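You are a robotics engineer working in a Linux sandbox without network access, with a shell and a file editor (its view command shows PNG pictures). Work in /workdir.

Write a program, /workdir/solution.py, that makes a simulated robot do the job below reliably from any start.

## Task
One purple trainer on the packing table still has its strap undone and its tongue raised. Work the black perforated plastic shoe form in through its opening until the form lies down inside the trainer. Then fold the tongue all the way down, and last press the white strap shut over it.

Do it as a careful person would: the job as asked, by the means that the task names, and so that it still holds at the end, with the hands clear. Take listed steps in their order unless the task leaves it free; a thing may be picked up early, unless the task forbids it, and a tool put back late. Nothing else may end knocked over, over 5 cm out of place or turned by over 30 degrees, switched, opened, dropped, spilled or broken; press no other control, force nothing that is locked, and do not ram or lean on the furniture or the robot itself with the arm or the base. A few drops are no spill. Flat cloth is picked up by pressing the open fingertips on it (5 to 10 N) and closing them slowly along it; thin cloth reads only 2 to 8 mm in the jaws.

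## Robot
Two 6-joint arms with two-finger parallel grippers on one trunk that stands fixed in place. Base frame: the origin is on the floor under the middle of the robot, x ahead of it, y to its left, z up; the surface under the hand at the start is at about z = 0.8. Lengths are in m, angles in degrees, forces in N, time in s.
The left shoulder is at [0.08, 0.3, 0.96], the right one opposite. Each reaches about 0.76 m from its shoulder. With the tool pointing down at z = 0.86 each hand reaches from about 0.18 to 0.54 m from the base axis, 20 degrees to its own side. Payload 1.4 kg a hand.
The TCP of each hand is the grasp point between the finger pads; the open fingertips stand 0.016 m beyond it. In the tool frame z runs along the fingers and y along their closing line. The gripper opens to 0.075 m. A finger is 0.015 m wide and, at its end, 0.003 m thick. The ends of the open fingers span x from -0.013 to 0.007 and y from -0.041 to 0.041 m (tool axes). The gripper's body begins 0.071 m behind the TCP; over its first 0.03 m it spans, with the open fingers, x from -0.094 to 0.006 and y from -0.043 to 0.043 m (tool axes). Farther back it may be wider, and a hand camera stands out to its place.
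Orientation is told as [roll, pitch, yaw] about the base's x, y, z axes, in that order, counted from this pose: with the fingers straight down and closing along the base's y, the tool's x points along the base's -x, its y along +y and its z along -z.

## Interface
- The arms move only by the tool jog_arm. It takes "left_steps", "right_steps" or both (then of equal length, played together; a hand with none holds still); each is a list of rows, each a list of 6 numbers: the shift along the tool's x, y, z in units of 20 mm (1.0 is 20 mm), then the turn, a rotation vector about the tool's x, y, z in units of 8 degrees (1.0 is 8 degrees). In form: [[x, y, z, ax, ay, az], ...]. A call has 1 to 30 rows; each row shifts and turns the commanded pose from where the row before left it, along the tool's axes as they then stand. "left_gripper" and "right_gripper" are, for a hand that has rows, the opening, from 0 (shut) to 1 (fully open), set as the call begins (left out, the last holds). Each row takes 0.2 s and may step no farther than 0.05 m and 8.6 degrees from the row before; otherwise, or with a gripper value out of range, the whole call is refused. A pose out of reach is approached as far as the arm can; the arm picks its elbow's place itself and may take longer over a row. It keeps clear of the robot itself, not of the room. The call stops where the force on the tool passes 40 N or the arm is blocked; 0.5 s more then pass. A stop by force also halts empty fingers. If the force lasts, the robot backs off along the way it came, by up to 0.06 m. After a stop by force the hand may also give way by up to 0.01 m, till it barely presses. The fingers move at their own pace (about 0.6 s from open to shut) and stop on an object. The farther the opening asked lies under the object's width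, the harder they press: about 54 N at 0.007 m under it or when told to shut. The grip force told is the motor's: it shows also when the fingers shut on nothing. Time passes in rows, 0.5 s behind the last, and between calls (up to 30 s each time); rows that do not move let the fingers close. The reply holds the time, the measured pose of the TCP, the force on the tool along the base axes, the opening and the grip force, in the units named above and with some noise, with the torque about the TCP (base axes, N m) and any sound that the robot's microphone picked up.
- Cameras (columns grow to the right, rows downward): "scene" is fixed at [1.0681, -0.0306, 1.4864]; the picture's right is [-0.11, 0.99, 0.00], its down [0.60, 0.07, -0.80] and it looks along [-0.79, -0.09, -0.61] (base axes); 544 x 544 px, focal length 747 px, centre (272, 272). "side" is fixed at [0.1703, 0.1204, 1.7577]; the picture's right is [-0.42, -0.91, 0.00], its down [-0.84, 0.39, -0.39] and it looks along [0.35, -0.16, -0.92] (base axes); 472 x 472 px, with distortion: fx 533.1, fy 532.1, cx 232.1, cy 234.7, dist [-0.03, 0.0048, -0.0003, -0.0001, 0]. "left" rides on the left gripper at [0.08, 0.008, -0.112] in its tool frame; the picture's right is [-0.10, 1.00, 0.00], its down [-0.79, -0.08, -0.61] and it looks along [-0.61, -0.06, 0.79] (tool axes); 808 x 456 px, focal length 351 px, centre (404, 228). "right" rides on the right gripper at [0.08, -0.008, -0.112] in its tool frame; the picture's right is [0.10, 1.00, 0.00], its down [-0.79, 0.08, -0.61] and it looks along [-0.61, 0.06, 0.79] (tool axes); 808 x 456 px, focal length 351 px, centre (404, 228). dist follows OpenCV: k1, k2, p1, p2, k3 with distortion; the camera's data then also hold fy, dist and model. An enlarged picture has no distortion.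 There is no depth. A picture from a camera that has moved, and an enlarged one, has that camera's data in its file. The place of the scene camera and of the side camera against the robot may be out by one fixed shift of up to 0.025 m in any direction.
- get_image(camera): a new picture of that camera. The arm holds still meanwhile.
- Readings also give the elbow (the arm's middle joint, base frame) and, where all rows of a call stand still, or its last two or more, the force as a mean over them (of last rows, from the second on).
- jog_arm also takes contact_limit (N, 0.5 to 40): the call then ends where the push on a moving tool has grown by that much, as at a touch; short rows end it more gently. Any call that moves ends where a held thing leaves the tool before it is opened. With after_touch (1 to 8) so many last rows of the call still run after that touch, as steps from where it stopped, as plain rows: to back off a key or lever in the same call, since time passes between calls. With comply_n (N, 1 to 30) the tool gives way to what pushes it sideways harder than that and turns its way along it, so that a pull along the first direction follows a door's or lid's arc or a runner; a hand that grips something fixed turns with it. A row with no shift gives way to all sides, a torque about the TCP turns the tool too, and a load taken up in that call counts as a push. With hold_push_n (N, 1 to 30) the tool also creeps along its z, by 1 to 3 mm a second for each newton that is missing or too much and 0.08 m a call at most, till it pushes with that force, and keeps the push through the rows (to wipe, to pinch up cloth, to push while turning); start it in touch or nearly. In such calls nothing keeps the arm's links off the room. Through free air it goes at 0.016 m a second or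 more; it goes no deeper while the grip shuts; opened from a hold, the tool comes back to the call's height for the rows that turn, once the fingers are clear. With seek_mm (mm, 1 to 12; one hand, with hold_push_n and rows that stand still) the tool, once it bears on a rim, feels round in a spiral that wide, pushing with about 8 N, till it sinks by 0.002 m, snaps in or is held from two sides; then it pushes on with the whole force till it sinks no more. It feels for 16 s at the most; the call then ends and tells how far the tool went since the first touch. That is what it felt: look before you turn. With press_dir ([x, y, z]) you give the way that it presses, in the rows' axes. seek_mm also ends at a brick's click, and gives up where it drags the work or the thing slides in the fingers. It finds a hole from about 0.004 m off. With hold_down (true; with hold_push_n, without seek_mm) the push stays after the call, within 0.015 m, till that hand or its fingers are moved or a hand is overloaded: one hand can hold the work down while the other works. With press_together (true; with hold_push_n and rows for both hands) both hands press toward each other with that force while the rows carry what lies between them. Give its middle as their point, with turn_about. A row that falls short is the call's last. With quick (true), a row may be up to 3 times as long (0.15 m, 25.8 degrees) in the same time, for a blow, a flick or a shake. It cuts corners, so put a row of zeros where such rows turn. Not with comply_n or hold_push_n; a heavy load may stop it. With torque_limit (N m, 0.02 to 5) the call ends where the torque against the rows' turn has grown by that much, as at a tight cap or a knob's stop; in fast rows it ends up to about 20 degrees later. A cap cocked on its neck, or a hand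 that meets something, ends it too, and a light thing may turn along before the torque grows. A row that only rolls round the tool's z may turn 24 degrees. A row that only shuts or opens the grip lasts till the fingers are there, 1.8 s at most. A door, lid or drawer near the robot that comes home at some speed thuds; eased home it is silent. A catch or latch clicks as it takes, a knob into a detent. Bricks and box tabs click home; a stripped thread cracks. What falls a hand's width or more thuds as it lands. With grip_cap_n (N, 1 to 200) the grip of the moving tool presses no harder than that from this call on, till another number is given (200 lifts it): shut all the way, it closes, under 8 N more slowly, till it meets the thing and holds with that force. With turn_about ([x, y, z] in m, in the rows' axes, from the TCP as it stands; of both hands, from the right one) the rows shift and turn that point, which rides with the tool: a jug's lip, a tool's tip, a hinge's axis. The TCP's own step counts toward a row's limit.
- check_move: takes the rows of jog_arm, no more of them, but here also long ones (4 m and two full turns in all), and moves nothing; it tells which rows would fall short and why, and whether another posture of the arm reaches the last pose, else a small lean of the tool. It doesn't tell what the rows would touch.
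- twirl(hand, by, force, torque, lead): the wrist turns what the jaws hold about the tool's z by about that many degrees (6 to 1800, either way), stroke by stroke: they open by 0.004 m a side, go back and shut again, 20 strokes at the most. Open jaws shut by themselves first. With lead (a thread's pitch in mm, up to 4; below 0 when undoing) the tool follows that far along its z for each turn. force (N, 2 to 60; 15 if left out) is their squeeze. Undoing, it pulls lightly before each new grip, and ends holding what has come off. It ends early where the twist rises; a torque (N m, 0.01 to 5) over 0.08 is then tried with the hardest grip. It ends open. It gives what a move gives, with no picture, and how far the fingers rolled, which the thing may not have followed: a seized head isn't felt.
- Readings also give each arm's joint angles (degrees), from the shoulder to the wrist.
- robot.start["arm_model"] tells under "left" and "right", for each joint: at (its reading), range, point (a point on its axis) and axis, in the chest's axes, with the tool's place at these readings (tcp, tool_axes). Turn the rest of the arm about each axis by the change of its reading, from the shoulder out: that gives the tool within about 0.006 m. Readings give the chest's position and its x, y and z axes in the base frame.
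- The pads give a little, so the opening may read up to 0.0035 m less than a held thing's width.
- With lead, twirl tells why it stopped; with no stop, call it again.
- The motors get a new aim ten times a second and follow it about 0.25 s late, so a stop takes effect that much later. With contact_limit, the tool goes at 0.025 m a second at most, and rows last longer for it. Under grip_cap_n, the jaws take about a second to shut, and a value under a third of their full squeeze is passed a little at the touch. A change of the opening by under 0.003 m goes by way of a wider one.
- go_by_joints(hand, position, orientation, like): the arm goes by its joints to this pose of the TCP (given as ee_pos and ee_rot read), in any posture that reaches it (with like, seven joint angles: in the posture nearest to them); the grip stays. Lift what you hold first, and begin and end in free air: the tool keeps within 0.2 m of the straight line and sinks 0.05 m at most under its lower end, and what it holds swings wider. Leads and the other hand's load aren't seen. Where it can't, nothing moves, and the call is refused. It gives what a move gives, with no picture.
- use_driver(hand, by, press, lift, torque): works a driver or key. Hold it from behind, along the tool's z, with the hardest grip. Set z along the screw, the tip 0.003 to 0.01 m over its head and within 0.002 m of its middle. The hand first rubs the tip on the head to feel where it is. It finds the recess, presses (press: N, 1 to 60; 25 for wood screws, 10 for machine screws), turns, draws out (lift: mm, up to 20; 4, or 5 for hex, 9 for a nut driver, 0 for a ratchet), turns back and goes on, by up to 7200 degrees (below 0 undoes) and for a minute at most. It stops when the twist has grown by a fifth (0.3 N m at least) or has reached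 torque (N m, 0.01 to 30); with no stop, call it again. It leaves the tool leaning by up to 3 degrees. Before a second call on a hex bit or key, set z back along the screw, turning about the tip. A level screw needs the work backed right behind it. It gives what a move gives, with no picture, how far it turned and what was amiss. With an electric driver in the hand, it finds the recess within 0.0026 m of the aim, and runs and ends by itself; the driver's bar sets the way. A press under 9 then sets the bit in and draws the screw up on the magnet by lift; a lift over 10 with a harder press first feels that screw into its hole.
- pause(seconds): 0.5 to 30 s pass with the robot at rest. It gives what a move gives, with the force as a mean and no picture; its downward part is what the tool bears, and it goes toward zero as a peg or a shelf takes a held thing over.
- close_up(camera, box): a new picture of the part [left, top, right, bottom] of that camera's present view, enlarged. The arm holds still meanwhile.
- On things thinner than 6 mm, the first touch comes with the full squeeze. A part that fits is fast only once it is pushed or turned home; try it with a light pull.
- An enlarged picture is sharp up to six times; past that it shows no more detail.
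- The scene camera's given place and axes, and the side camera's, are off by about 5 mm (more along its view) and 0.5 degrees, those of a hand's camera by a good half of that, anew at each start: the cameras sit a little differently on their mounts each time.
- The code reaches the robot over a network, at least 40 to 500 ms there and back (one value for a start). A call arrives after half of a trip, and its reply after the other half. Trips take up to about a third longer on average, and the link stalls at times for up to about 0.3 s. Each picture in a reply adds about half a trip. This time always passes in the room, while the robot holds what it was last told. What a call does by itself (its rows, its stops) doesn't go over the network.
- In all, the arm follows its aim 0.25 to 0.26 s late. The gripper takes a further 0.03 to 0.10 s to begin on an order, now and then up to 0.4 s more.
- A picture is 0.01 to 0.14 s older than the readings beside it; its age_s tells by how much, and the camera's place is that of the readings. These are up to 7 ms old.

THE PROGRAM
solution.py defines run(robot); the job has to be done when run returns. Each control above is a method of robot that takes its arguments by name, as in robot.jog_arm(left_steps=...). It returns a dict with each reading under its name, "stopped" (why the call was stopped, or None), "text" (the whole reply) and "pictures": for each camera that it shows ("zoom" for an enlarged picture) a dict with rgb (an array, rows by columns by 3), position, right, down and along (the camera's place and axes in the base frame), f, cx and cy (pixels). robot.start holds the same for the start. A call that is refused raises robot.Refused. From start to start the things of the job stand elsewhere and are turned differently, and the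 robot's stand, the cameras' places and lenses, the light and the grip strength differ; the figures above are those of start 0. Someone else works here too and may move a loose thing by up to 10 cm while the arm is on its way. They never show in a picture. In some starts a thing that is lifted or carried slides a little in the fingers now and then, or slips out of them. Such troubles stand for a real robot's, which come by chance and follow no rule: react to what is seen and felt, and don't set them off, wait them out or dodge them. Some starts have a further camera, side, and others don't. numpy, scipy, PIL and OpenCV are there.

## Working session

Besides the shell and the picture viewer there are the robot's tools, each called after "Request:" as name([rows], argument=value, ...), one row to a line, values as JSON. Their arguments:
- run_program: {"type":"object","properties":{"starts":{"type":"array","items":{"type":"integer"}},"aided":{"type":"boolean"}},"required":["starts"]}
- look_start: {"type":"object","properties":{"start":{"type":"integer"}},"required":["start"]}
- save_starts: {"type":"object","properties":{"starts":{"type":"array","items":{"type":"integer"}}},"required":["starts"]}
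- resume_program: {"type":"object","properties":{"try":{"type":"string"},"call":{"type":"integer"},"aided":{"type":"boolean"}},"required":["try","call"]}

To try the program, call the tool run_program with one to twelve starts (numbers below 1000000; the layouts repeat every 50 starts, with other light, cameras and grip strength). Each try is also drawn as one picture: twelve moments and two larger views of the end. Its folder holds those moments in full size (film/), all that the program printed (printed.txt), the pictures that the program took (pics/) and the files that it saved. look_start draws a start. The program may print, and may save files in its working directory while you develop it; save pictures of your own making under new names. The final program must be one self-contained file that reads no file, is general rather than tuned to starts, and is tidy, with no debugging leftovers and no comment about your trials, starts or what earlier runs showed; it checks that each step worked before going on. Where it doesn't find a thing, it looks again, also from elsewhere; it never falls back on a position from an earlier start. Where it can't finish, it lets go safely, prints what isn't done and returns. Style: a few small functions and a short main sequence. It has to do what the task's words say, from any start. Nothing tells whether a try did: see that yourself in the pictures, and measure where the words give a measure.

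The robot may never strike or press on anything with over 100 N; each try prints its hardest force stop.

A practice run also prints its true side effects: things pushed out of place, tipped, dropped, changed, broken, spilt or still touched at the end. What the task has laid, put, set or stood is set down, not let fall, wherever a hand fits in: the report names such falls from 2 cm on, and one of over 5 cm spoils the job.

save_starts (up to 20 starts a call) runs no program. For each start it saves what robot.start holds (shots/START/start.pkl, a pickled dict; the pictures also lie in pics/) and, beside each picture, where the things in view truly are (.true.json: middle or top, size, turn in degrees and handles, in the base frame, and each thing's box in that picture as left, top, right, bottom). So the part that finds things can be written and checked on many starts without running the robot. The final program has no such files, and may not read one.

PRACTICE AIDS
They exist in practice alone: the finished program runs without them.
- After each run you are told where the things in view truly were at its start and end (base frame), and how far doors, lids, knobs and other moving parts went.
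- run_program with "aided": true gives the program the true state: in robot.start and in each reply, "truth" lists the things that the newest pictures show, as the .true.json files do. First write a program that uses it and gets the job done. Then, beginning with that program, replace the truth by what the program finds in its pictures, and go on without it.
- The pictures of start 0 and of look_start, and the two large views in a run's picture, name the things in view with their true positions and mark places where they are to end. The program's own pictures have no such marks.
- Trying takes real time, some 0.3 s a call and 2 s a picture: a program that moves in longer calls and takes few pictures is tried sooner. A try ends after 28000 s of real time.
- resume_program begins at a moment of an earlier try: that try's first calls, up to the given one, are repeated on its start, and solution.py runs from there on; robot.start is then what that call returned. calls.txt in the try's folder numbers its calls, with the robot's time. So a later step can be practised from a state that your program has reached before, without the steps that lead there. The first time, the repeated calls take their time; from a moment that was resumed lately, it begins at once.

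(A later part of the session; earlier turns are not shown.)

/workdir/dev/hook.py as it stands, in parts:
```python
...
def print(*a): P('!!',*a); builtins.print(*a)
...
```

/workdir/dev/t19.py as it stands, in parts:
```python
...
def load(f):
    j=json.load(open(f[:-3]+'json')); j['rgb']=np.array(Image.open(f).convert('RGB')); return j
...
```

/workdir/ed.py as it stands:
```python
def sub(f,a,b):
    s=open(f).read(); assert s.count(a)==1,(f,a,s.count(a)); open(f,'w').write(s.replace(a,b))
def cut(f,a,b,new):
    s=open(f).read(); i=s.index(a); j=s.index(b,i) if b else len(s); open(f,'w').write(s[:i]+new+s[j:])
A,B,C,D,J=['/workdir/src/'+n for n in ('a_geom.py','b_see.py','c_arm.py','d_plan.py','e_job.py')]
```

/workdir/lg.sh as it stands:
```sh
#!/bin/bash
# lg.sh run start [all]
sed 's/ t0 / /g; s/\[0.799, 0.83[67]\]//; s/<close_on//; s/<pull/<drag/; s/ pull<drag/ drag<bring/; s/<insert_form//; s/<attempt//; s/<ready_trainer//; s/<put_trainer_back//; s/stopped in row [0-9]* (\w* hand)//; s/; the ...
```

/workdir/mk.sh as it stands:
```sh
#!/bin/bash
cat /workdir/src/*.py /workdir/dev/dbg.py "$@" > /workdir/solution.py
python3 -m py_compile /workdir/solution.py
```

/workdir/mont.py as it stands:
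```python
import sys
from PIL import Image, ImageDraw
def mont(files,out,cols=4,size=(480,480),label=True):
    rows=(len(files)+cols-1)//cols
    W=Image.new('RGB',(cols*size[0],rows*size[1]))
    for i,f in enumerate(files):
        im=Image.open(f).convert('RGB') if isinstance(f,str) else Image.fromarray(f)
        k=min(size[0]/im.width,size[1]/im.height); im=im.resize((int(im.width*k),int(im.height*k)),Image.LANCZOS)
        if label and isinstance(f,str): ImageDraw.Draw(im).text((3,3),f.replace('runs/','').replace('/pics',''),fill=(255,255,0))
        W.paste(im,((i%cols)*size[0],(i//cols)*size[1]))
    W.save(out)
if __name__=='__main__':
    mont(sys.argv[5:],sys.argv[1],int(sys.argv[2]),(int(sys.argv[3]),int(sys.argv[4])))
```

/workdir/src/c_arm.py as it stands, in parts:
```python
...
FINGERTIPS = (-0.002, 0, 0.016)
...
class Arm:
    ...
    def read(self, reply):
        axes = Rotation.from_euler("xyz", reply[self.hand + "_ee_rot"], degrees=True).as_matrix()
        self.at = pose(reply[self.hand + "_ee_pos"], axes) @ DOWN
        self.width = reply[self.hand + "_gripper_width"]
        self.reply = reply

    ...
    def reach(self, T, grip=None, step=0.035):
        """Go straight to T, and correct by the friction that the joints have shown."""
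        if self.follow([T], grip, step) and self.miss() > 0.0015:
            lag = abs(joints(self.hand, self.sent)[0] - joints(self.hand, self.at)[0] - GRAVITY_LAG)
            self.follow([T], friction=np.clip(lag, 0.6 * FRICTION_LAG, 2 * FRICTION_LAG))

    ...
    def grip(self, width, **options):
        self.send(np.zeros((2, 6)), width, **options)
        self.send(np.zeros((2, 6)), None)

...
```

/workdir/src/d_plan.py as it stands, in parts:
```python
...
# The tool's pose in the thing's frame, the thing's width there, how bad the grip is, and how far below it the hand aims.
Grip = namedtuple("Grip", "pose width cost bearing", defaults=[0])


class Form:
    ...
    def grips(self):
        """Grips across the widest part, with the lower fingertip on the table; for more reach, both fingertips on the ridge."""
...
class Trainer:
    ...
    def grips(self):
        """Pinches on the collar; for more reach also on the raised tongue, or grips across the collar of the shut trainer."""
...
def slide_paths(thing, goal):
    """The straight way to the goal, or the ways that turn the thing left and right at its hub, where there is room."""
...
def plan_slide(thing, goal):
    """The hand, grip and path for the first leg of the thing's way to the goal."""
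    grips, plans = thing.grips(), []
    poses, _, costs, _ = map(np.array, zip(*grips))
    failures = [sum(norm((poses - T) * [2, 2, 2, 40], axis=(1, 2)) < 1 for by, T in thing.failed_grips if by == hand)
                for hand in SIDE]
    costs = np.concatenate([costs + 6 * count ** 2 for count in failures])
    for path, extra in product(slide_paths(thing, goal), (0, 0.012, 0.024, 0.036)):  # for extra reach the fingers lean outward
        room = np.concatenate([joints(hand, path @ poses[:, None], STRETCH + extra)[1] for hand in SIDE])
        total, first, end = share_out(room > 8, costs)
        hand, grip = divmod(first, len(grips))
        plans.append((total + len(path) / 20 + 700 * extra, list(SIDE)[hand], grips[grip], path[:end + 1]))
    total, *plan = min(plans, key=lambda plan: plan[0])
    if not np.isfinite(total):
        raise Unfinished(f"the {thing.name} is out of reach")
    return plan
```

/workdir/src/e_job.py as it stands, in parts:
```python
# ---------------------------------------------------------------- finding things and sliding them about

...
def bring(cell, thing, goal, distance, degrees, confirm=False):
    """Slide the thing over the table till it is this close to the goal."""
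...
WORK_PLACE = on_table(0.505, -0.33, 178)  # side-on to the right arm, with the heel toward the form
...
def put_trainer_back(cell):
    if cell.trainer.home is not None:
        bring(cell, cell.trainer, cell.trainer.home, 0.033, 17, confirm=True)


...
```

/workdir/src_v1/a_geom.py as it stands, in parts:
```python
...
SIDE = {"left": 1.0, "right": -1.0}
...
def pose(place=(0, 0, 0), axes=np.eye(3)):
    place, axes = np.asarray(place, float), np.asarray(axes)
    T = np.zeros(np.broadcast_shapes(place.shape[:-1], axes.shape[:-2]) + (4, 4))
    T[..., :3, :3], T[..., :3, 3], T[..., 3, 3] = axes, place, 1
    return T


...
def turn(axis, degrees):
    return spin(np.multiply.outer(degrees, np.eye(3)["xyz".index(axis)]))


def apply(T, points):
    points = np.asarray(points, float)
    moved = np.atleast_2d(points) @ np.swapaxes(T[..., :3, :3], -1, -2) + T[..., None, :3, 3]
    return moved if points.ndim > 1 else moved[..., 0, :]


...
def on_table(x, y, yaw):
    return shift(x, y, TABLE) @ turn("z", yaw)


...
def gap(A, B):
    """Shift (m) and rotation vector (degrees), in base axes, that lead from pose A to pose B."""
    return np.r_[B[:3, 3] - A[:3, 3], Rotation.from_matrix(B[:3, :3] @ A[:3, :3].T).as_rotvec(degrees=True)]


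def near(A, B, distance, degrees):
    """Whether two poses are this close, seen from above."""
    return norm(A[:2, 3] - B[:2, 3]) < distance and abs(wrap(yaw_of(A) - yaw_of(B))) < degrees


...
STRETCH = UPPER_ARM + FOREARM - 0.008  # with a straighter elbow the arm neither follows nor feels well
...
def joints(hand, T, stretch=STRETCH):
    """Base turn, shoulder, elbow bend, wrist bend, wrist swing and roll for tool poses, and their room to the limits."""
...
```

```bash
cd /workdir && ./lg.sh 074 79 | tail -24; ./lg.sh 074 29 | grep -n -A14 'plan' | head -60; ls runs | tail -30
```

```text
 see trainer .70 [-6.1 -2.9 -6.6 -0.5 0.7 -0.4]
 see Ztrainer .81 [-6.8 -1.5 -9.2 -0.5 1.1 -0.5]
rgb white [250 244 239] .00
colour white
plan right w .011 cost 3.1 to [.638 -.198] -167.0
 see trainer .74 [4.3 -3.6 -6.8 -0.1 -0.7 -1.9]
 see Ztrainer .71 [2.8 -3.8 -3.7 -0.9 0.3 -1.3]
 see trainer .65 [5.3 -3.6 -6.7 -0.1 -0.7 -1.5]
392s r grip<drag [1.3 -1.2 -0.3] w10 F2 | shoe [.517 -.328] -178 form [2 11 40] y-4 t2 [.819 .86] tg -0 st 0.1 ci 0.7
396s r drag<bring [-2.1 -6.5 5.4] w10 F2 | shoe [.636 -.203 .855] -166 t5 form [1 11 43] y-4 t6 [.82 .866] tg -0 st -0.0
397s r drag<bring [-1.2 -8.1 6.7] w9 F0 | shoe [.639 -.199 .856] -166 t7 form [0 10 44] y-4 t7 [.82 .867] tg -0 st 0.0
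400s r grip<drag<bring [8.3 -3.8 12.5] w41 F1 | shoe [.643 -.196] -163 form [1 11 40] y-5 t2 [.819 .86] tg -0 st -0.0
402s r drag<bring [1.6 -1.7 -4.1] w41 F-2 | shoe [.644 -.194] -165 form [1 11 40] y-5 t2 [.819 .86] tg -0 st -0.0
!! put_trainer_back: the trainer is out of reach
!! put_trainer_back: the trainer is out of reach
!! put_trainer_back: the trainer is out of reach
!! put_trainer_back: the trainer is out of reach
!! put_trainer_back: the trainer is out of reach
!! put_trainer_back: the trainer is out of reach
!! put_trainer_back: the trainer is out of reach
!! put_trainer_back: the trainer is out of reach
!! put_trainer_back: the trainer is out of reach
!! put_trainer_back: the trainer is out of reach
!! Not done: put_trainer_back
2:plan right w .011 cost 6.9 to [.505 -.33 ] 178.0
3-22s r travel<hover [3.5 1.2 -0.1] w41 F-4 | shoe [.668 -.175] -165 form [117 -235 18] y-137 
4- see trainer .87 [-0.6 -2.8 -3.9 -0.7 0.6 -0.7]
5- see trainer .81 [-0 -1.1 -3.8 -0.6 0.6 -0.7]
6-30s r grip<drag [-1.5 -0.5 4.3] w7 F0 | shoe [.678 -.168 .856] -158 t6 form [99 -245 18] y-144 co 28.0
7-35s r drag<bring [0.6 0.2 -1 ] w7 F0 | shoe [.52 -.319 .859] -172 t11 form [-22 -341 18] y-130 co 27.3
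8-38s r grip<drag<bring [0.6 1.4 -1.2] w41 F-0 | shoe [.518 -.316] -164 form [-70 -332 18] y-138 
9- see form 1.00 [-15.9 0.3 -0.3 0 -0 -0.1]
10:plan left w .0515 cost 1.4 to [.51 .05] 158.0
11- see form 1.00 [-4.2 15.6 -7.1 0.3 0.1 -5.6]
12- see form .83 [-3.3 10.6 -8.3 0.4 0.1 -4.7]
13-66s l grip<drag [0.6 0.2 1 ] w50 F1 | shoe [.518 -.316] -164 form [-70 -331 18] y-138 
14-72s l drag<bring [0 0 0] w41 F0 : the held thing left the tool| shoe [.518 -.316] -164 form [-117 -378 18] y-32 
15-74s l grip<drag<bring [9.3 -3.5 3.9] w75 F1 | 
16:plan left w .0515 cost 2 to [.505 -.08 ] -143.0
17- see form .92 [3.6 11.6 -7.4 0.1 -0.1 -1.5]
18-87s l drag<bring [0.2 4.4 -0.8] w75 F1 | shoe [.518 -.316] -164 form [-82 -445 18] y-33 
19-88s l reach<drag [0.6 0.7 0.9] w75 F1 | shoe [.518 -.316] -164 form [-74 -459 18] y-31 
20- see form .02 [82.6 -41.1 -7.4 0.1 -0.1 -1.7]
21-!! insert_form: the form is not where it was
22- see form .94 [-15.6 0.4 -0.4 0 0 -1.2]
23:plan left w .0515 cost 1 to [.505 -.08 ] -143.0
24- see form .98 [0.4 11.1 -5.3 0.8 -0.1 -5.3]
25- see form .72 [0.8 5.5 -4.7 0.8 -0.1 -5.2]
26-118s l grip<drag [-1.4 1.6 1.3] w52 F1 | shoe [.518 -.316] -164 form [-69 -460 18] y-28 
27-123s l drag<bring [0 0 0] w40 F-2 : the held thing left the tool| shoe [.518 -.316] -164 form [-90 -242 18] y24 
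28-126s l grip<drag<bring [0.9 1.5 0 ] w74 F0 | 
29:plan right w .0515 cost 4 to [.505 -.08 ] -143.0
30- see form .56 [-4.7 2.5 11.1 112.2 -140 -14.6]
31- see Zform .84 [-1 1.4 -3.4 -0.1 0.3 -1.1]
32- see form .91 [-0.5 1.5 -3.8 -0.1 0.3 -0.9]
33-158s r grip<drag [-0.2 1.6 1.6] w49 F1 | shoe [.518 -.316] -164 form [-91 -242 18] y24 t1 
34-161s r drag<bring [8.9 15 17.2] w45 F3 | shoe [.518 -.316] -164 form [-65 -251 21] y22 t6 [.799 .842]
35-162s r drag<bring [11.5 8.8 17.5] w40 F3 | shoe [.518 -.316] -164 form [-52 -238 18] y24 
36-165s r grip<drag<bring [8.3 2.9 12.8] w75 F2 | shoe [.517 -.316] -164 form [-57 -241 18] y27 
37-177s r grip<survey<survey [0.8 1.5 0.9] w75 F2 | 
38- see trainer .47 [-12.2 -15.1 1 -0.6 -0 -7 ]
39- see Ztrainer .88 [-4.7 -8.3 -4.5 -1.1 1.6 -0.3]
40-!! insert_form: the trainer is not at the work place
41:plan right w .011 cost 0.3 to [.505 -.33 ] 178.0
42- see trainer .84 [-3 -2.6 -4.5 -0.5 1.1 0.4]
43- see trainer .80 [-3.6 -3.9 -3.8 -0.8 1.2 0.3]
44-190s r grip<drag [-2.1 2.1 -2.9] w6 F-1 | shoe [.522 -.312] -159 form [-71 -233 18] y22 co 9.3
45-192s r drag<bring [4.1 1.9 0.1] w6 F1 | shoe [.521 -.321] -176 form [-2 -253 18] y39 co 10.4
46-194s r grip<drag<bring [0.4 2.1 -1.2] w41 F0 | shoe [.521 -.321] -176 form [-2 -253 18] y39 
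47-201s r grip<survey<survey [0.7 2.1 -0.8] w75 F1 | 
48- see trainer .92 [-5 -6.6 -3.9 -0.9 1.8 -0.4]
49-rgb purple [95 86 130] .23
50-colour purple
51- see form .98 [5 -0.9 0.2 0.1 0.3 -0.2]
52- see form .88 [6.5 -2.4 1.5 0.2 0.3 -0.3]
53-217s r pick_form<fetch_form [0.5 0.4 1.6] w18 F2 | shoe [.521 -.321] -176 form [-13 -241 18] y40 
54-220s r grip<pinch<pick_form [1.1 1.1 1.2] w1 F2 | shoe [.521 -.321] -176 form [-16 -243 18] y38 [0.8 .837]
55-222s r grip<pinch<pick_form [1.1 1.1 1.2] w1 F1 | 
--
96:plan right w .011 cost 3.1 to [.636 -.207] -168.0
97- see trainer .71 [-1.2 -2.6 -4.5 -0.8 0.4 -0.6]
98- see Ztrainer .73 [-1.4 -3 -3.6 -1.1 0.4 -0.6]
99- see trainer .69 [-0.8 -2.2 -3 -1.1 0.4 -0.3]
100-348s r grip<drag [3.9 0.7 1.4] w11 F2 | shoe [.518 -.319] -179 form [2 7 40] y0 t2 [.819 .86] tg -0 st 0.2 ci 0.9
063_start206
063_start207
063_start208
063_start209
064_start160
065_start201
066_start20
066_start21
066_start22
066_start23
066_start24
066_start25
066_start26
066_start27
066_start28
066_start29
067_start28
067_start29
068_start28
069_start28
070_start28
071_start28
072_start28
073_start29
074_start22
074_start25
074_start28
074_start29
074_start78
074_start79
```

```bash
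cd /workdir && ls shots | tr '\n' ' '; echo; cat dev/common.py; ls shots/29 shots/29/pics 2>/dev/null; ./lg.sh 074 29 | head -4
```

```text
0 1 10 11 12 13 14 15 16 17 18 19 2 3 4 5 6 7 8 9 
import glob,sys,pickle,json,time
sys.path.insert(0,'/workdir')
from mont import mont
for _f in sorted(glob.glob('/workdir/src/*.py')): exec(compile(open(_f).read(),_f,'exec'))
np.set_printoptions(suppress=True,linewidth=200,precision=3)
def truth(r, name):
    ts = [t for t in r['truth'] if name in t['name']]
    return ts[0] if ts else None
def tpose(t): return on_table(t['centre'][0],t['centre'][1],t['yaw'])
def mm(g): return (g*[1000,1000,1000,1,1,1]).round(1)
def draw(view,outline,T,im=None,col=(255,0,0)):
    im=view.rgb.astype(np.uint8).copy() if im is None else im
    for u in view.drawn(outline,T)[1]: cv2.circle(im,tuple(np.clip(u,-999,2000).round().astype(int).tolist()),1,col,-1)
    return im
 see trainer .97 [-16.7 -1 -0.6 0.1 0.1 0.9]
plan right w .011 cost 6.9 to [.505 -.33 ] 178.0
22s r travel<hover [3.5 1.2 -0.1] w41 F-4 | shoe [.668 -.175] -165 form [117 -235 18] y-137 
 see trainer .87 [-0.6 -2.8 -3.9 -0.7 0.6 -0.7]
```

```bash
cd /workdir && ls shots/3 shots/3/pics; python3 - <<'E'
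import glob,json
for s in range(20):
    fs=sorted(glob.glob(f'/workdir/shots/{s}/pics/*scene*.true.json'))
    d=json.load(open(fs[0]))
    ts=d if isinstance(d,list) else d.get('things',d)
    for t in ts:
        if 'trainer' in t['name']: print(s,t['name'],t.get('centre'),t.get('yaw'),end=' | ')
    print()
E
ls runs/066_start29; cat runs/066_start29/printed.txt | head
```

```text
shots/3:
pics
start.pkl

shots/3/pics:
000_left.json
000_left.png
000_left.true.json
000_right.json
000_right.png
000_right.true.json
000_scene.json
000_scene.png
000_scene.true.json
000_side.json
000_side.png
000_side.true.json
0 small purple right trainer [0.567, -0.144, 0.852] 160.0 | 0 small purple left trainer [0.801, -0.405, 0.852] -86.0 | 
1 small purple right trainer [0.51, -0.066, 0.852] -111.0 | 1 small purple left trainer [0.801, -0.355, 0.852] -86.0 | 
2 small purple right trainer [0.563, -0.23, 0.852] -50.0 | 2 small purple left trainer [0.801, -0.405, 0.852] -86.0 | 
3 small purple right trainer [0.524, -0.285, 0.852] -6.0 | 
4 small purple right trainer [0.644, -0.12, 0.852] 89.0 | 
5 small purple right trainer [0.643, -0.197, 0.852] 16.0 | 5 small purple left trainer [0.801, -0.405, 0.852] -86.0 | 
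6 small purple right trainer [0.593, -0.196, 0.852] -48.0 | 6 small purple left trainer [0.801, -0.455, 0.852] -86.0 | 
7 small purple right trainer [0.452, -0.105, 0.852] 12.0 | 
8 small purple right trainer [0.511, -0.279, 0.852] 10.0 | 
9 small purple right trainer [0.482, -0.105, 0.852] -137.0 | 9 small purple left trainer [0.801, -0.355, 0.852] -86.0 | 
10 small purple right trainer [0.543, -0.149, 0.852] -11.0 | 
11 small purple right trainer [0.565, -0.19, 0.852] -90.0 | 
12 small purple right trainer [0.611, -0.186, 0.852] 145.0 | 
13 small purple right trainer [0.557, -0.276, 0.852] 90.0 | 13 small purple left trainer [0.801, -0.455, 0.852] -86.0 | 
14 small purple right trainer [0.516, -0.039, 0.852] 118.0 | 14 small purple left trainer [0.801, -0.355, 0.852] -86.0 | 
15 small purple right trainer [0.587, -0.138, 0.852] -62.0 | 15 small purple left trainer [0.801, -0.405, 0.852] -86.0 | 
16 small purple right trainer [0.502, -0.205, 0.852] 57.0 | 
17 small purple right trainer [0.586, -0.142, 0.852] 119.0 | 17 small purple left trainer [0.801, -0.405, 0.852] -86.0 | 
18 small purple right trainer [0.539, -0.231, 0.852] 69.0 | 18 small purple left trainer [0.751, -0.455, 0.852] -86.0 | 
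19 small purple right trainer [0.555, -0.058, 0.852] 127.0 | 
calls.txt
film
film.png
pics
printed.txt
solution.py
insert_form: the shoe form does not sit right in the fingers
```

```bash
cd /workdir && cat > dev/t21.py <<'E'
exec(open('dev/common.py').read())
def seq(t,a,b,tol):
    t.pose=a; s=''
    for k in range(5):
        if near(t.pose,b,*tol): break
        try: h,G,path=plan_slide(t,b)
        except Unfinished: s+='X'; break
        cost=G.cost
        s+=h[0]+('W' if G.width>.05 else '')+('%d'%min(9,cost) if cost>=3 else ''); t.pose=path[-1]
    d=norm(gap(t.pose,b)[:2])
    return s+('/%d'%(1000*d) if d>.002 else '')
t=Trainer(); t0=time.time()
for shut in (0,1):
  t.strap_shut=shut; t.tongue=0 if shut else 75; g=Trainer.grips(t); t.grips=lambda:g; print(len(g))
  for x,y in ((.62,-.07),(.65,-.12),(.67,-.17),(.65,-.24),(.69,-.15)):
    print('%.2f %5.2f'%(x,y),''.join(' %-9s'%seq(t,*[on_table(x,y,yaw),WORK_PLACE][::1-2*shut],(.033,17)) for yaw in range(-180,180,30)))
print(time.time()-t0)
E
python3 dev/t21.py; grep -h 'see trainer' -m1 -A2 runs/074_start2[258]/log.txt | grep shoe
```

```text
1261
0.62 -0.07  r5        lr        r         r         r         rr        rr        r9r       r8r       r7r       r5r       r3       
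0.65 -0.12  r5        l6r       r         r         r         rr        r7r       r9r       r8r       r7r       r5r       r4       
0.67 -0.17  r7        r7r       r         r         r         rr        r9r       r9r       r8r       r7r       r6r       r5       
0.65 -0.24  r4        r         r         r         r         rr        r9r       r8r       r7r       r5r       r3        r3       
0.69 -0.15  r9        r9r       r         r         rr        rr        r9rr      r9r       r9r       r7r       r7r       r8       
253
0.62 -0.07  rW6/14    rl5       r         r         r         rWr       rWr7/14   rWr9/14   rWrW6     rW        rW        rW       
0.65 -0.12  r9/14     r3/14     r         r         r         rWr       rWr3/14   rWr9/14   rWrW6     rW        rW        rW3/14   
0.67 -0.17  r9/14     r3/14     r         r         r         rWr/14    rWr3/28   rWr9/14   rWrW6     rW        rW        rW6/14   
0.65 -0.24  r9/14     r/14      r         r         r         rWr       rWr3/14   rWrW6/14  rW        rW        rW        rW3      
0.69 -0.15  r9X/43    r3X/42    rr8       r         rWr       rWr8/14   rWr7X/42  rWr9/28   rWrW6/14  rWrW6/14  rWrW6/14  rW6/14   
50.71596336364746
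22s r travel<hover [0.6 1.8 1.9] w41 F3  | shoe [0.643, -0.072, 0.852] 158.0 t0 form [ 185. -271.   18.] y101 t0 [0.799, 0.836]
22s r travel<hover [-1.7  1.1  0.7] w41 F-2  | shoe [0.568, -0.181, 0.852] 146.0 t0 form [ 186. -142.   18.] y117 t0 [0.799, 0.836]
```

```bash
cd /workdir && cat > dev/t22.py <<'E'
exec(open('dev/common.py').read())
t=Trainer(); t.strap_shut=True; t.tongue=0; gs=Trainer.grips(t); t.grips=lambda:gs
def show(g):
    tip=1000*apply(g.pose,FINGERTIPS)
    return 'w%.3f cost%.1f tip%s z%s x%.0f'%(g.width,g.cost,tip.round(),g.pose[:3,2].round(2),g.pose[1,0])
for yaw in (-185,-180,-175,-170,-165,-160,-155,-150):
    t.pose=on_table(.518,-.319,-179); goal=on_table(.668,-.176,yaw)
    h,G,path=plan_slide(t,goal)
    print(yaw,h,show(G),round(1000*norm(gap(path[-1],goal)[:2])))
    poses=np.array([g.pose for g in gs])
    for hand in SIDE:
        q,room=joints(hand,goal@poses,STRETCH+.036)
        k=room.argmax(); print('    best',hand,room[k].round(1),show(gs[k]),q[k].round())
E
python3 dev/t22.py; grep -n -A3 'COLLAR =\|HEEL =\|OPEN_STRAP =' src/b_see.py
```

```text
-185 right w0.011 cost9.7 tip[ 21. -80.  72.] z[-0.18 -0.69 -0.71] x1 15
    best left -106.8 w0.011 cost8.5 tip[ 27. -48.  65.] z[ 0.05  0.71 -0.71] x-1 [-29.  78.   0.  83. -42. -67.]
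    best right 10.9 w0.011 cost9.7 tip[ 21. -80.  72.] z[-0.18 -0.69 -0.71] x1 [11. 75.  0. 78. 37. 54.]
-180 right w0.011 cost9.7 tip[ 21. -80.  72.] z[-0.18 -0.69 -0.71] x1 15
    best left -90.7 w0.011 cost8.5 tip[ 27. -48.  65.] z[ 0.05  0.71 -0.71] x-1 [-29.  78.   0.  79. -40. -60.]
    best right 5.6 w0.011 cost9.7 tip[ 21. -80.  72.] z[-0.18 -0.69 -0.71] x1 [11. 75.  0. 82. 40. 60.]
-175 right w0.011 cost9.7 tip[ 21. -80.  72.] z[-0.18 -0.69 -0.71] x1 15
    best left -75.9 w0.011 cost8.5 tip[ 27. -48.  65.] z[ 0.05  0.71 -0.71] x-1 [-30.  78.   0.  75. -37. -54.]
    best right -0.7 w0.011 cost9.7 tip[ 21. -80.  72.] z[-0.18 -0.69 -0.71] x1 [11. 75.  0. 86. 42. 67.]
-170 right w0.011 cost3.9 tip[-22. -72.  69.] z[-0.26 -0.48 -0.84] x1 30
    best left -62.7 w0.011 cost8.5 tip[ 27. -48.  65.] z[ 0.05  0.71 -0.71] x-1 [-31.  78.   0.  71. -34. -47.]
    best right -8.0 w0.011 cost9.7 tip[ 21. -80.  72.] z[-0.18 -0.69 -0.71] x1 [10. 75.  0. 91. 43. 74.]
-165 right w0.011 cost3.1 tip[-21. -80.  72.] z[-0.33  0.2  -0.92] x-1 44
    best left -51.2 w0.011 cost8.5 tip[ 27. -48.  65.] z[ 0.05  0.71 -0.71] x-1 [-32.  78.   0.  68. -31. -41.]
    best right -16.1 w0.011 cost9.7 tip[ 21. -80.  72.] z[-0.18 -0.69 -0.71] x1 [10. 75.  0. 96. 44. 81.]
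-160 right w0.011 cost7.4 tip[-21. -80.  72.] z[-0.34  0.28 -0.9 ] x-1 30
    best left -41.3 w0.011 cost8.5 tip[ 27. -48.  65.] z[ 0.05  0.71 -0.71] x-1 [-33.  78.   0.  65. -28. -36.]
    best right -9.9 w0.011 cost7.4 tip[-21. -80.  72.] z[-0.34  0.28 -0.9 ] x-1 [ 20.  73.   0.  86. -16. -79.]
-155 right w0.011 cost7.4 tip[-21. -80.  72.] z[-0.34  0.28 -0.9 ] x-1 15
    best left -33.3 w0.011 cost8.5 tip[ 27. -48.  65.] z[ 0.05  0.71 -0.71] x-1 [-34.  78.   0.  63. -24. -31.]
    best right -0.6 w0.011 cost7.4 tip[-21. -80.  72.] z[-0.34  0.28 -0.9 ] x-1 [ 20.  73.   0.  85. -14. -73.]
-150 right w0.011 cost3.1 tip[-21. -80.  72.] z[-0.33  0.2  -0.92] x-1 15
    best left -27.0 w0.011 cost8.5 tip[ 27. -48.  65.] z[ 0.05  0.71 -0.71] x-1 [-35.  78.   0.  61. -20. -25.]
    best right 8.0 w0.011 cost7.4 tip[-21. -80.  72.] z[-0.34  0.28 -0.9 ] x-1 [ 19.  73.   0.  84. -12. -68.]
3:COLLAR = [(-27.2, -27.6, 84.9), (-26, -40.3, 80.2), (-24.5, -54, 75), (-21.2, -68.6, 79), (-18.4, -82.1, 85.2),
4-          (-14.1, -95.6, 91.6), (-7.2, -103.4, 96.7), (0, -105.8, 98.4)]
5-THROAT = [(27.7, -21.9, 84), (26.5, -8.3, 77.7), (23.1, 5.2, 71.9), (16.5, 18.2, 67.9), (8.1, 25.3, 66.5), (0, 27.5, 67)]
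6-TONGUE = [(22.4, 25.1, 72.1), (25.6, 25.4, 89.9), (27.5, 27, 110.8), (23.6, 32.1, 124.9), (12.5, 42.1, 133), (0, 45.5, 135.3)]
7:OPEN_STRAP = [(x, y, z) for x, z in ((-55, 75), (-66, 100), (-72, 120), (-87, 145), (-80, 174)) for y in (-11, 17)]
8:HEEL = [(-7, -100, 99), (0, -102, 101), (7, -100, 99)]
9-TONGUE_HINGE, TONGUE_RAISED = (0, 0.030, 0.066), 75
10-FORM_SECTIONS = [(-53.5, 16.1, 36.2), (-35, 21.9, 33.5), (-18, 26.5, 31), (0, 27.5, 27), (18, 27.2, 23),  # y, half width, height
11-                 (33.3, 24, 19.3), (43.4, 19, 15.3), (50.5, 10.5, 10.4), (53.5, 3, 2)]
```

```bash
cd /workdir && cat > e_.py <<'E'
from ed import *
sub(D,'''# ---------------------------------------------------------------- finding things''','''def easiest_turn(thing, place):
    """By how many degrees to turn the thing so that the hands get it closer to a place at the edge of their reach."""
    turns = [0, -6, 6, -12, 12]
    poses = (place @ turn("z", turns))[:, None] @ [grip.pose for grip in thing.grips()]
    room = np.max([joints(hand, poses, STRETCH + EXTRA_REACH[-1])[1] for hand in SIDE], axis=(0, 2))
    return turns[np.minimum(room, 0).argmax()]


# ---------------------------------------------------------------- finding things''')
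sub(D,'''product(slide_paths(thing, goal), (0, 0.012, 0.024, 0.036)):  # for extra reach the fingers lean outward''','''product(slide_paths(thing, goal), EXTRA_REACH):''')
sub(D,'''defaults=[0])
''','''defaults=[0])
EXTRA_REACH = (0, 0.012, 0.024, 0.036)  # won by leaning the fingers outward
''')
sub(J,'''    if cell.trainer.home is not None:
        bring(cell, cell.trainer, cell.trainer.home, 0.033, 17, confirm=True)
''','''    trainer = cell.trainer
    if trainer.home is not None:
        aside = easiest_turn(trainer, trainer.home)
        bring(cell, trainer, trainer.home @ turn("z", aside), 0.033, 17 - abs(aside) / 3, confirm=True)
''')
E
python3 e_.py && cat > dev/t21.py <<'E'
exec(open('dev/common.py').read())
def seq(t,a,b):
    t.pose=a; aside=easiest_turn(t,b); s='%+d'%aside if aside else ''; b=b@turn('z',aside)
    for k in range(5):
        if near(t.pose,b,.033,17-abs(aside)/3): break
        try: h,G,path=plan_slide(t,b)
        except Unfinished: s+='X'; break
        cost=G.cost
        s+=h[0]+('W' if G.width>.05 else '')+('%d'%min(9,cost) if cost>=3 else ''); t.pose=path[-1]
    d=norm(gap(t.pose,b)[:2])
    return s+('/%d'%(1000*d) if d>.002 else '')
t=Trainer(); t0=time.time()
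t.strap_shut=1; t.tongue=0; g=Trainer.grips(t); t.grips=lambda:g; print(len(g))
for x,y in ((.62,-.07),(.65,-.07),(.65,-.12),(.668,-.176),(.69,-.15)):
    print('%.2f %5.2f'%(x,y),''.join(' %-11s'%seq(t,WORK_PLACE,on_table(x,y,yaw)) for yaw in range(-165,180,30)))
print(time.time()-t0)
E
python3 dev/t21.py; ./mk.sh dev/hook.py
```

```text
1261
0.62 -0.07  r5        lr        r         r         r         rr        rr        r9r       r8r       r7r       r5r       r3       
0.65 -0.12  r5        l6r       r         r         r         rr        r7r       r9r       r8r       r7r       r5r       r4       
0.67 -0.17  r7        r7r       r         r         r         rr        r9r       r9r       r8r       r7r       r6r       r5       
0.65 -0.24  r4        r         r         r         r         rr        r9r       r8r       r7r       r5r       r3        r3       
0.69 -0.15  r9        r9r       r         r         rr        rr        r9rr      r9r       r9r       r7r       r7r       r8       
253
0.62 -0.07  rW6/14    rl5       r         r         r         rWr       rWr7/14   rWr9/14   rWrW6     rW        rW        rW       
0.65 -0.12  r9/14     r3/14     r         r         r         rWr       rWr3/14   rWr9/14   rWrW6     rW        rW        rW3/14   
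0.67 -0.17  r9/14     r3/14     r         r         r         rWr/14    rWr3/28   rWr9/14   rWrW6     rW        rW        rW6/14   
0.65 -0.24  r9/14     r/14      r         r         r         rWr       rWr3/14   rWrW6/14  rW        rW        rW        rW3      
0.69 -0.15  r9X/43    r3X/42    rr8       r         rWr       rWr8/14   rWr7X/42  rWr9/28   rWrW6/14  rWrW6/14  rWrW6/14  rW6/14   
48.99585771560669Traceback (most recent call last):
  File "/workdir/e_.py", line 2, in <module>
    sub(D,'''# ---------------------------------------------------------------- finding things''','''def easiest_turn(thing, place):
    ~~~^^^^^^^^^^^^^^^^^^^^^^^^^^^^^^^^^^^^^^^^^^^^^^^^^^^^^^^^^^^^^^^^^^^^^^^^^^^^^^^^^^^^^^^^^^^^^^^^^^^^^^^^^^^^^^^^^^^^^^^^^^^^^
        """By how many degrees to turn the thing so that the hands get it closer to a place at the edge of their reach."""
        ^^^^^^^^^^^^^^^^^^^^^^^^^^^^^^^^^^^^^^^^^^^^^^^^^^^^^^^^^^^^^^^^^^^^^^^^^^^^^^^^^^^^^^^^^^^^^^^^^^^^^^^^^^^^^^^^^^
    ...<5 lines>...
    
    
    # ---------------------------------------------------------------- finding things''')
    ^^^^^^^^^^^^^^^^^^^^^^^^^^^^^^^^^^^^^^^^^^^^^^^^^^^^^^^^^^^^^^^^^^^^^^^^^^^^^^^^^^^^^
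  File "/workdir/ed.py", line 2, in sub
    s=open(f).read(); assert s.count(a)==1,(f,a,s.count(a)); open(f,'w').write(s.replace(a,b))
                             ^^^^^^^^^^^^^
AssertionError: ('/workdir/src/d_plan.py', '# ---------------------------------------------------------------- finding things', 0)
```

```bash
cd /workdir && cat > e_.py <<'E'
from ed import *
sub(D,'''    return plan
''','''    return plan


def easiest_turn(thing, place):
    """By how many degrees to turn the thing so that the hands get it closer to a place at the edge of their reach."""
    turns = [0, -6, 6, -12, 12]
    poses = (place @ turn("z", turns))[:, None] @ [grip.pose for grip in thing.grips()]
    room = np.max([joints(hand, poses, STRETCH + EXTRA_REACH[-1])[1] for hand in SIDE], axis=(0, 2))
    return turns[np.minimum(room, 0).argmax()]
''')
sub(D,'''product(slide_paths(thing, goal), (0, 0.012, 0.024, 0.036)):  # for extra reach the fingers lean outward''','''product(slide_paths(thing, goal), EXTRA_REACH):''')
sub(D,'''defaults=[0])
''','''defaults=[0])
EXTRA_REACH = (0, 0.012, 0.024, 0.036)  # won by leaning the fingers outward
''')
sub(J,'''    if cell.trainer.home is not None:
        bring(cell, cell.trainer, cell.trainer.home, 0.033, 17, confirm=True)
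''','''    trainer = cell.trainer
    if trainer.home is not None:
        aside = easiest_turn(trainer, trainer.home)
        bring(cell, trainer, trainer.home @ turn("z", aside), 0.033, 17 - abs(aside) / 3, confirm=True)
''')
E
python3 e_.py && cat > dev/t21.py <<'E'
exec(open('dev/common.py').read())
def seq(t,a,b):
    t.pose=a; aside=easiest_turn(t,b); s='%+d'%aside if aside else ''; b=b@turn('z',aside)
    for k in range(5):
        if near(t.pose,b,.033,17-abs(aside)/3): break
        try: h,G,path=plan_slide(t,b)
        except Unfinished: s+='X'; break
        cost=G.cost
        s+=h[0]+('W' if G.width>.05 else '')+('%d'%min(9,cost) if cost>=3 else ''); t.pose=path[-1]
    d=norm(gap(t.pose,b)[:2])
    return s+('/%d'%(1000*d) if d>.002 else '')
t=Trainer(); t0=time.time()
t.strap_shut=1; t.tongue=0; g=Trainer.grips(t); t.grips=lambda:g; print(len(g))
for x,y in ((.62,-.07),(.65,-.07),(.65,-.12),(.668,-.176),(.69,-.15)):
    print('%.2f %5.2f'%(x,y),''.join(' %-11s'%seq(t,WORK_PLACE,on_table(x,y,yaw)) for yaw in range(-165,180,30)))
print(time.time()-t0)
E
python3 dev/t21.py; ./mk.sh dev/hook.py
```

```text
253
0.62 -0.07  rl8         rl5         r           r           r           rWr         rWr7/14     rWrW6/14    rW          rW          rW          rW3/14     
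0.65 -0.07  r9/29       rl8         r           r           rWr         rWr/14      -12rWr3/29  rWrW6/14    rWrW3/14    rW/14       rW/14       rW6/14     
0.65 -0.12  -6r9/14     r/14        r           r           rWr         rWr/14      -12rWr3/14  rWrW6/14    rWrW3       rW          rW          rW6        
0.67 -0.18  -12r9/14    r/13        r           r           rWr         rWr7/13     +6rWr9/13   rWrW6/13    rWrW3       rW          rW3         rW6        
0.69 -0.15  -12r9X/43   r/14        r/14        rWr         rWr/14      -6rWr8/14   +12rWr9/28  rWrW6/14    rWrW6/14    rW/14       rW3/14      -6rW6/14   
5.939191818237305
```

Request:
run_program(starts=[29,129,4,5], aided=true)

```text
start 29: the program ran to its end; ended at 461 s after 247 calls; force stops 0; side effects: none; picture: runs/075_start29/film.png
truly, at the start (base frame, m): small shoe form middle [0.494, 0.022, 0.818], turned 58.0 degrees; small purple right trainer middle [0.668, -0.175, 0.852], turned -165.0 degrees; shoe tongue middle [0.676, -0.207, 0.903], turned to 75.0 degrees (shut 0.0, open 75.0); hook-and-loop strap middle [0.726, -0.162, 0.882], turned to 88.0 degrees (shut 0.0, open 88.0); outer side of the collar middle [0.631, -0.151, 0.871], turned to -0.0 degrees (shut 0.0, open 28.0); inner side of the collar middle [0.685, -0.135, 0.871], turned to -0.0 degrees (shut 0.0, open 28.0); check card middle [0.73, 0.19, 0.8], turned -88.0 degrees; outer side of the collar middle [0.765, -0.379, 0.871], turned to -0.0 degrees (shut 0.0, open 28.0); strap end middle [0.746, -0.157, 0.936], turned to 70.4 degrees (shut 0.0, open 70.0); inner side of the collar middle [0.77, -0.435, 0.871], turned to -0.0 degrees (shut 0.0, open 28.0); crepe rubber block middle [0.71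, 0.06, 0.81], turned -78.0 degrees; strap end middle [0.802, -0.373, 0.869], turned to -0.0 degrees (shut 0.0, open 70.0); shoe tongue middle [0.797, -0.405, 0.879], turned to -0.0 degrees (shut 0.0, open 75.0); small purple left trainer middle [0.801, -0.405, 0.852], turned -86.0 degrees; hook-and-loop strap middle [0.805, -0.422, 0.883], turned to -0.0 degrees (shut 0.0, open 88.0); top drawer middle [0.662, 0.58, 0.661], slid to 0.0 (shut 0.0, open 0.415)
truly, at the end (base frame, m): small shoe form middle [0.671, -0.191, 0.84], turned -164.0 degrees; small purple right trainer middle [0.671, -0.18, 0.852], turned -169.0 degrees; shoe tongue middle [0.669, -0.175, 0.879], turned to -0.0 degrees (shut 0.0, open 75.0); hook-and-loop strap middle [0.688, -0.179, 0.883], turned to -0.0 degrees (shut 0.0, open 88.0)
truly, parts that move: shoe tongue turns from 0 (shut) to 75 (open) degrees: 75 at the start, 75 to 75 on the way, 75 at the end; hook-and-loop strap turns from 0 (shut) to 88 (open) degrees: 88 at the start, 88 to 88 on the way, 88 at the end; outer side of the collar turns from 0 (shut) to 28 (open) degrees: -0 at the start, -0 to -0 on the way, -0 at the end; inner side of the collar turns from 0 (shut) to 28 (open) degrees: -0 at the start, -0 to -0 on the way, -0 at the end; outer side of the collar turns from 0 (shut) to 28 (open) degrees: -0 at the start, -0 to -0 on the way, -0 at the end; strap end turns from 0 (shut) to 70 (open) degrees: 70.4 at the start, 70.4 to 70.4 on the way, 70.4 at the end; inner side of the collar turns from 0 (shut) to 28 (open) degrees: -0 at the start, -0 to -0 on the way, -0 at the end; strap end turns from 0 (shut) to 70 (open) degrees: -0 at the start, -0 to -0 on the way, -0 at the end
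insert_form: the shoe form does not sit right in the fingers

start 129: the program ran to its end; ended at 326 s after 150 calls; force stops 0; side effects: none; picture: runs/075_start129/film.png
truly, at the start (base frame, m): small shoe form middle [0.494, 0.022, 0.818], turned 58.0 degrees; small purple right trainer middle [0.668, -0.175, 0.852], turned -165.0 degrees; shoe tongue middle [0.676, -0.207, 0.903], turned to 75.0 degrees (shut 0.0, open 75.0); hook-and-loop strap middle [0.726, -0.162, 0.882], turned to 88.0 degrees (shut 0.0, open 88.0); outer side of the collar middle [0.631, -0.151, 0.871], turned to -0.0 degrees (shut 0.0, open 28.0); inner side of the collar middle [0.685, -0.135, 0.871], turned to -0.0 degrees (shut 0.0, open 28.0); check card middle [0.73, 0.19, 0.8], turned -88.0 degrees; outer side of the collar middle [0.765, -0.379, 0.871], turned to -0.0 degrees (shut 0.0, open 28.0); strap end middle [0.746, -0.157, 0.936], turned to 70.4 degrees (shut 0.0, open 70.0); inner side of the collar middle [0.77, -0.435, 0.871], turned to -0.0 degrees (shut 0.0, open 28.0); crepe rubber block middle [0.71, 0.06, 0.81], turned -78.0 degrees; strap end middle [0.802, -0.373, 0.869], turned to -0.0 degrees (shut 0.0, open 70.0); shoe tongue middle [0.797, -0.405, 0.879], turned to -0.0 degrees (shut 0.0, open 75.0); small purple left trainer middle [0.801, -0.405, 0.852], turned -86.0 degrees; hook-and-loop strap middle [0.805, -0.422, 0.883], turned to -0.0 degrees (shut 0.0, open 88.0)
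truly, at the end (base frame, m): small shoe form middle [0.661, -0.195, 0.84], turned -169.0 degrees; small purple right trainer middle [0.663, -0.184, 0.852], turned -169.0 degrees; shoe tongue middle [0.661, -0.179, 0.879], turned to -0.0 degrees (shut 0.0, open 75.0); hook-and-loop strap middle [0.68, -0.183, 0.883], turned to -0.0 degrees (shut 0.0, open 88.0)
truly, parts that move: shoe tongue turns from 0 (shut) to 75 (open) degrees: 75 at the start, 75 to 75 on the way, 75 at the end; hook-and-loop strap turns from 0 (shut) to 88 (open) degrees: 88 at the start, 88 to 88 on the way, 88 at the end; outer side of the collar turns from 0 (shut) to 28 (open) degrees: -0 at the start, -0 to -0 on the way, -0 at the end; inner side of the collar turns from 0 (shut) to 28 (open) degrees: -0 at the start, -0 to -0 on the way, -0 at the end; outer side of the collar turns from 0 (shut) to 28 (open) degrees: -0 at the start, -0 to -0 on the way, -0 at the end; strap end turns from 0 (shut) to 70 (open) degrees: 70.4 at the start, 70.4 to 70.4 on the way, 70.4 at the end; inner side of the collar turns from 0 (shut) to 28 (open) degrees: -0 at the start, -0 to -0 on the way, -0 at the end; strap end turns from 0 (shut) to 70 (open) degrees: -0 at the start, -0 to -0 on the way, -0 at the end

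start 4: the program ran to its end; ended at 389 s after 199 calls; force stops 0; side effects: none; picture: runs/075_start4/film.png
truly, at the start (base frame, m): small shoe form middle [0.606, 0.163, 0.818], turned 63.0 degrees; small purple right trainer middle [0.644, -0.12, 0.852], turned 89.0 degrees; shoe tongue middle [0.611, -0.118, 0.903], turned to 75.0 degrees (shut 0.0, open 75.0); hook-and-loop strap middle [0.64, -0.179, 0.882], turned to 88.0 degrees (shut 0.0, open 88.0); strap end middle [0.639, -0.2, 0.936], turned to 70.4 degrees (shut 0.0, open 70.0); inner side of the collar middle [0.677, -0.148, 0.871], turned to -0.0 degrees (shut 0.0, open 28.0); outer side of the collar middle [0.678, -0.092, 0.871], turned to -0.0 degrees (shut 0.0, open 28.0); check card middle [0.78, 0.14, 0.8], turned -88.0 degrees; outer side of the collar middle [0.815, -0.429, 0.871], turned to -0.0 degrees (shut 0.0, open 28.0)
truly, at the end (base frame, m): small shoe form middle [0.649, -0.129, 0.84], turned 88.0 degrees; small purple right trainer middle [0.657, -0.13, 0.852], turned 89.0 degrees; shoe tongue middle [0.662, -0.13, 0.879], turned to -0.0 degrees (shut 0.0, open 75.0); hook-and-loop strap middle [0.654, -0.147, 0.883], turned to -0.0 degrees (shut 0.0, open 88.0)
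truly, parts that move: shoe tongue turns from 0 (shut) to 75 (open) degrees: 75 at the start, -0 to 75 on the way, -0 at the end; hook-and-loop strap turns from 0 (shut) to 88 (open) degrees: 88 at the start, -0 to 88 on the way, -0 at the end; strap end turns from 0 (shut) to 70 (open) degrees: 70.4 at the start, 70.4 to 70.4 on the way, 70.4 at the end; inner side of the collar turns from 0 (shut) to 28 (open) degrees: -0 at the start, -0 to -0 on the way, -0 at the end; outer side of the collar turns from 0 (shut) to 28 (open) degrees: -0 at the start, -0 to -0 on the way, -0 at the end; outer side of the collar turns from 0 (shut) to 28 (open) degrees: -0 at the start, -0 to -0 on the way, -0 at the end; shoe tongue turns from 0 (shut) to 75 (open) degrees: 75 at the start, 75 to 75 on the way, 75 at the end; hook-and-loop strap turns from 0 (shut) to 88 (open) degrees: 88 at the start, 88 to 88 on the way, 88 at the end
insert_form: the shoe form is not at its place

start 5: the program ran to its end; ended at 333 s after 178 calls; force stops 0; side effects: none; picture: runs/075_start5/film.png
truly, at the start (base frame, m): small shoe form middle [0.6, 0.164, 0.818], turned -109.0 degrees; small purple right trainer middle [0.643, -0.197, 0.852], turned 16.0 degrees; shoe tongue middle [0.635, -0.165, 0.903], turned to 75.0 degrees (shut 0.0, open 75.0); hook-and-loop strap middle [0.585, -0.211, 0.882], turned to 88.0 degrees (shut 0.0, open 88.0); strap end middle [0.566, -0.216, 0.936], turned to 70.4 degrees (shut 0.0, open 70.0); inner side of the collar middle [0.627, -0.237, 0.871], turned to -0.0 degrees (shut 0.0, open 28.0); outer side of the collar middle [0.681, -0.221, 0.871], turned to -0.0 degrees (shut 0.0, open 28.0); check card middle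 [0.73, 0.19, 0.8], turned -88.0 degrees; outer side of the collar middle [0.765, -0.379, 0.871], turned to -0.0 degrees (shut 0.0, open 28.0); inner side of the collar middle [0.77, -0.435, 0.871], turned to -0.0 degrees (shut 0.0, open 28.0); crepe rubber block middle [0.71, 0.06, 0.81], turned -78.0 degrees; strap end middle [0.802, -0.373, 0.869], turned to -0.0 degrees (shut 0.0, open 70.0); shoe tongue middle [0.797, -0.405, 0.879], turned to -0.0 degrees (shut 0.0, open 75.0); small purple left trainer middle [0.801, -0.405, 0.852], turned -86.0 degrees; hook-and-loop strap middle [0.805, -0.422, 0.883], turned to -0.0 degrees (shut 0.0, open 88.0)
truly, at the end (base frame, m): small shoe form middle [0.638, -0.192, 0.839], turned 21.0 degrees; small purple right trainer middle [0.641, -0.203, 0.852], turned 14.0 degrees; shoe tongue middle [0.643, -0.207, 0.879], turned to -0.0 degrees (shut 0.0, open 75.0); hook-and-loop strap middle [0.624, -0.205, 0.883], turned to -0.0 degrees (shut 0.0, open 88.0)
truly, parts that move: shoe tongue turns from 0 (shut) to 75 (open) degrees: 75 at the start, 75 to 75 on the way, 75 at the end; hook-and-loop strap turns from 0 (shut) to 88 (open) degrees: 88 at the start, 88 to 88 on the way, 88 at the end; strap end turns from 0 (shut) to 70 (open) degrees: 70.4 at the start, 70.4 to 70.4 on the way, 70.4 at the end; inner side of the collar turns from 0 (shut) to 28 (open) degrees: -0 at the start, -0 to -0 on the way, -0 at the end; outer side of the collar turns from 0 (shut) to 28 (open) degrees: -0 at the start, -0 to -0 on the way, -0 at the end; outer side of the collar turns from 0 (shut) to 28 (open) degrees: -0 at the start, -0 to -0 on the way, -0 at the end; inner side of the collar turns from 0 (shut) to 28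 (open) degrees: -0 at the start, -0 to -0 on the way, -0 at the end; strap end turns from 0 (shut) to 70 (open) degrees: -0 at the start, -0 to -0 on the way, -0 at the end
```

```bash
cd /workdir && for s in 29 129 4 5; do grep -o ' se [-0-9.]*' runs/075_start$s/log.txt | tail -3 | tr '\n' ' '; echo; done; cat dev/dbg.py | head -70; ./lg.sh 075 29 | tail -12
```

```text
 se 0.1  se 0.8  se -0.0 
 se 0.1  se 0.0  se -0.0 
 se -0.0  se -0.0  se -0.0 
 se -0.0  se -0.0  se -0.0 
import pickle, time
_log = open('log.txt', 'w')
np.set_printoptions(suppress=True, linewidth=200, precision=3)
def P(*a): print(*a, file=_log, flush=True)
def mm(g): return (g*[1000,1000,1000,1,1,1]).round(1)
def truth(r, name):
    ts = [t for t in r.get('truth',[]) if name in t['name']]
    if len(ts)>1:
        s=[t for t in r['truth'] if 'right trainer' in t['name']]
        if s: ts.sort(key=lambda t:norm(np.subtract(t['centre'],s[0]['centre'])))
    return ts[0] if ts else None
def tpose(t): return on_table(t['centre'][0],t['centre'][1],t['yaw'])
def state(r):
    s,f,t,st=[truth(r,n) for n in ('right trainer','form','tongue','loop strap')]
    o=''
    if s: o+='shoe %s %s t%s'%(s['centre'],s['yaw'],s['tilt'])
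    if f and s: o+=' form %s y%.0f t%s %s'%((apply(inv(tpose(s)),f['centre'])*1000).round(),wrap(f['yaw']-s['yaw']),f['tilt'],f['foot_top_z'])
    elif f: o+=' formW %s y%s t%s'%(f['centre'],f['yaw'],f['tilt'])
    for n,k in (('tongue','tg'),('loop strap','st'),('strap end','se'),('outer side','co'),('inner side','ci')):
        t=truth(r,n)
        if t and abs(t['now']-{'tg':75,'st':88,'se':70.4}.get(k,0))>.3: o+=' %s %s'%(k,t['now'])
    return o
_n=[0]
def zoom(robot,c,cam='scene',rad=.16,name=''):
    if cam not in robot.start['pictures']: return None
    v=View(robot.start['pictures'][cam]); T=pose(c); u=v.pixels(T,[0,0,0]); n=v.rgb.shape[0]; w=min(n,int(2*rad*v.scale(T)))
    a=np.clip(u-w/2,0,n-w).astype(int)
    r=robot.close_up(camera=cam,box=[int(a[0]),int(a[1]),int(a[0])+w,int(a[1])+w])
    save(r['pictures']['zoom']['rgb'],cam+name); return r
def save(im,name=''):
    _n[0]+=1; cv2.imwrite('d%02d_%s.png'%(_n[0],name),np.asarray(im).astype(np.uint8)[...,::-1])
def draw(view,outline,T,im=None,col=(255,0,0)):
    if im is None:
        im=view.rgb.astype(np.uint8).copy(); im[view.hidden>0,2]=120
    for u in view.drawn(outline,T)[1]: cv2.circle(im,tuple(np.clip(u,-999,2000).round().astype(int).tolist()),1,col,-1)
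    return im

def rep(a,n):
    P('%.0fs'%a.reply['time_s'],n,'lag',mm(gap(a.aim,a.at))[:3],'w',a.width,'F',a.force.round(),(a.reply['stopped'] or '')[:70],'|',state(a.reply))
def seeform(a,F,F0=None):
    v=a.look(); sh=v.black(F); s,F1=slide(v,sh,form_outline,F,.03); b,F2=snap(v,sh,form_outline,F1,F,np.array([.01,.01,.01,3,3,3]))
    P('form %.2f %.2f'%(s,b),mm(gap(F if F0 is None else F0,F2))); save(draw(v,form_outline,F2),'f'); return F2
def seeshoe(a,S,S0=None,G=None,tongue=75):
    v=a.look(); ol=lambda e:trainer_outline(e,tongue)
    if G is not None: v.hide(a.at@inv(G),SHELL)
    sh=v.purple(); s,S1=slide(v,sh,ol,S,.03); b,S2=snap(v,sh,ol,S1,S,np.array([.01,.01,.01,3,3,3]))
    P('shoe %.2f %.2f'%(s,b),mm(gap(S if S0 is None else S0,S2))); save(draw(v,ol,S2),'s'); return S2
def seeheld(a,G):
    v=a.look(); H=a.at@inv(G); b,H=snap(v,v.black(H),form_outline,H,H,np.array([.005,.005,.005,5,5,5])); save(draw(v,form_outline,H),'h'); P('held',b,mm(gap(G,inv(H)@a.at)))
def go(a,T,**k):
    a.reach(T,**k)
def arms(robot):
    s=robot.start
    for c in ('scene','side','left','right'):
        try:
            if c not in s['pictures']: s['pictures'].update(robot.get_image(camera=c)['pictures'])
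        except robot.Refused: pass
    return Arm(robot,'left'),Arm(robot,'right')
def mv(a,T,**k): return a.follow([T],**k)
strap 95
426s r grip<survey<survey [-1.7 0.8 0 ] w75 F0 | 
 see trainer .79 [-2.9 -1.4 -7.7 -0.5 0.7 -0.6]
rgb white [248 248 249] .00
colour white
plan right w .011 cost 9.7 to [.659 -.184] -178.0
 see trainer .85 [-2.3 -5.2 -1.2 -1.5 1.2 -0.9]
 see trainer .81 [-2.6 -4.2 -2.2 -1.5 1.3 -1.1]
440s r grip<drag [-3.5 0.8 -0.2] w12 F3 | shoe [.524 -.323 .854] -175 t3 form [-0 11 42] y5 t4 [.82 .863] tg -0 st 0.2 co 0.8
443s r drag<bring [-2.8 -4.5 2.5] w10 F0 | shoe [.664 -.183 .86] -174 t13 form [-2 11 48] y5 t13 [.822 .873] tg -0 st 1 co 2.5
446s r grip<drag<bring [-3.2 -5.5 3 ] w41 F-0 | shoe [.671 -.18] -169 form [2 11 40] y5 t2 [.819 .86] tg -0 st -0.0
 see trainer .85 [4.6 3.8 -10.2 2.2 -1.3 0.6]
```

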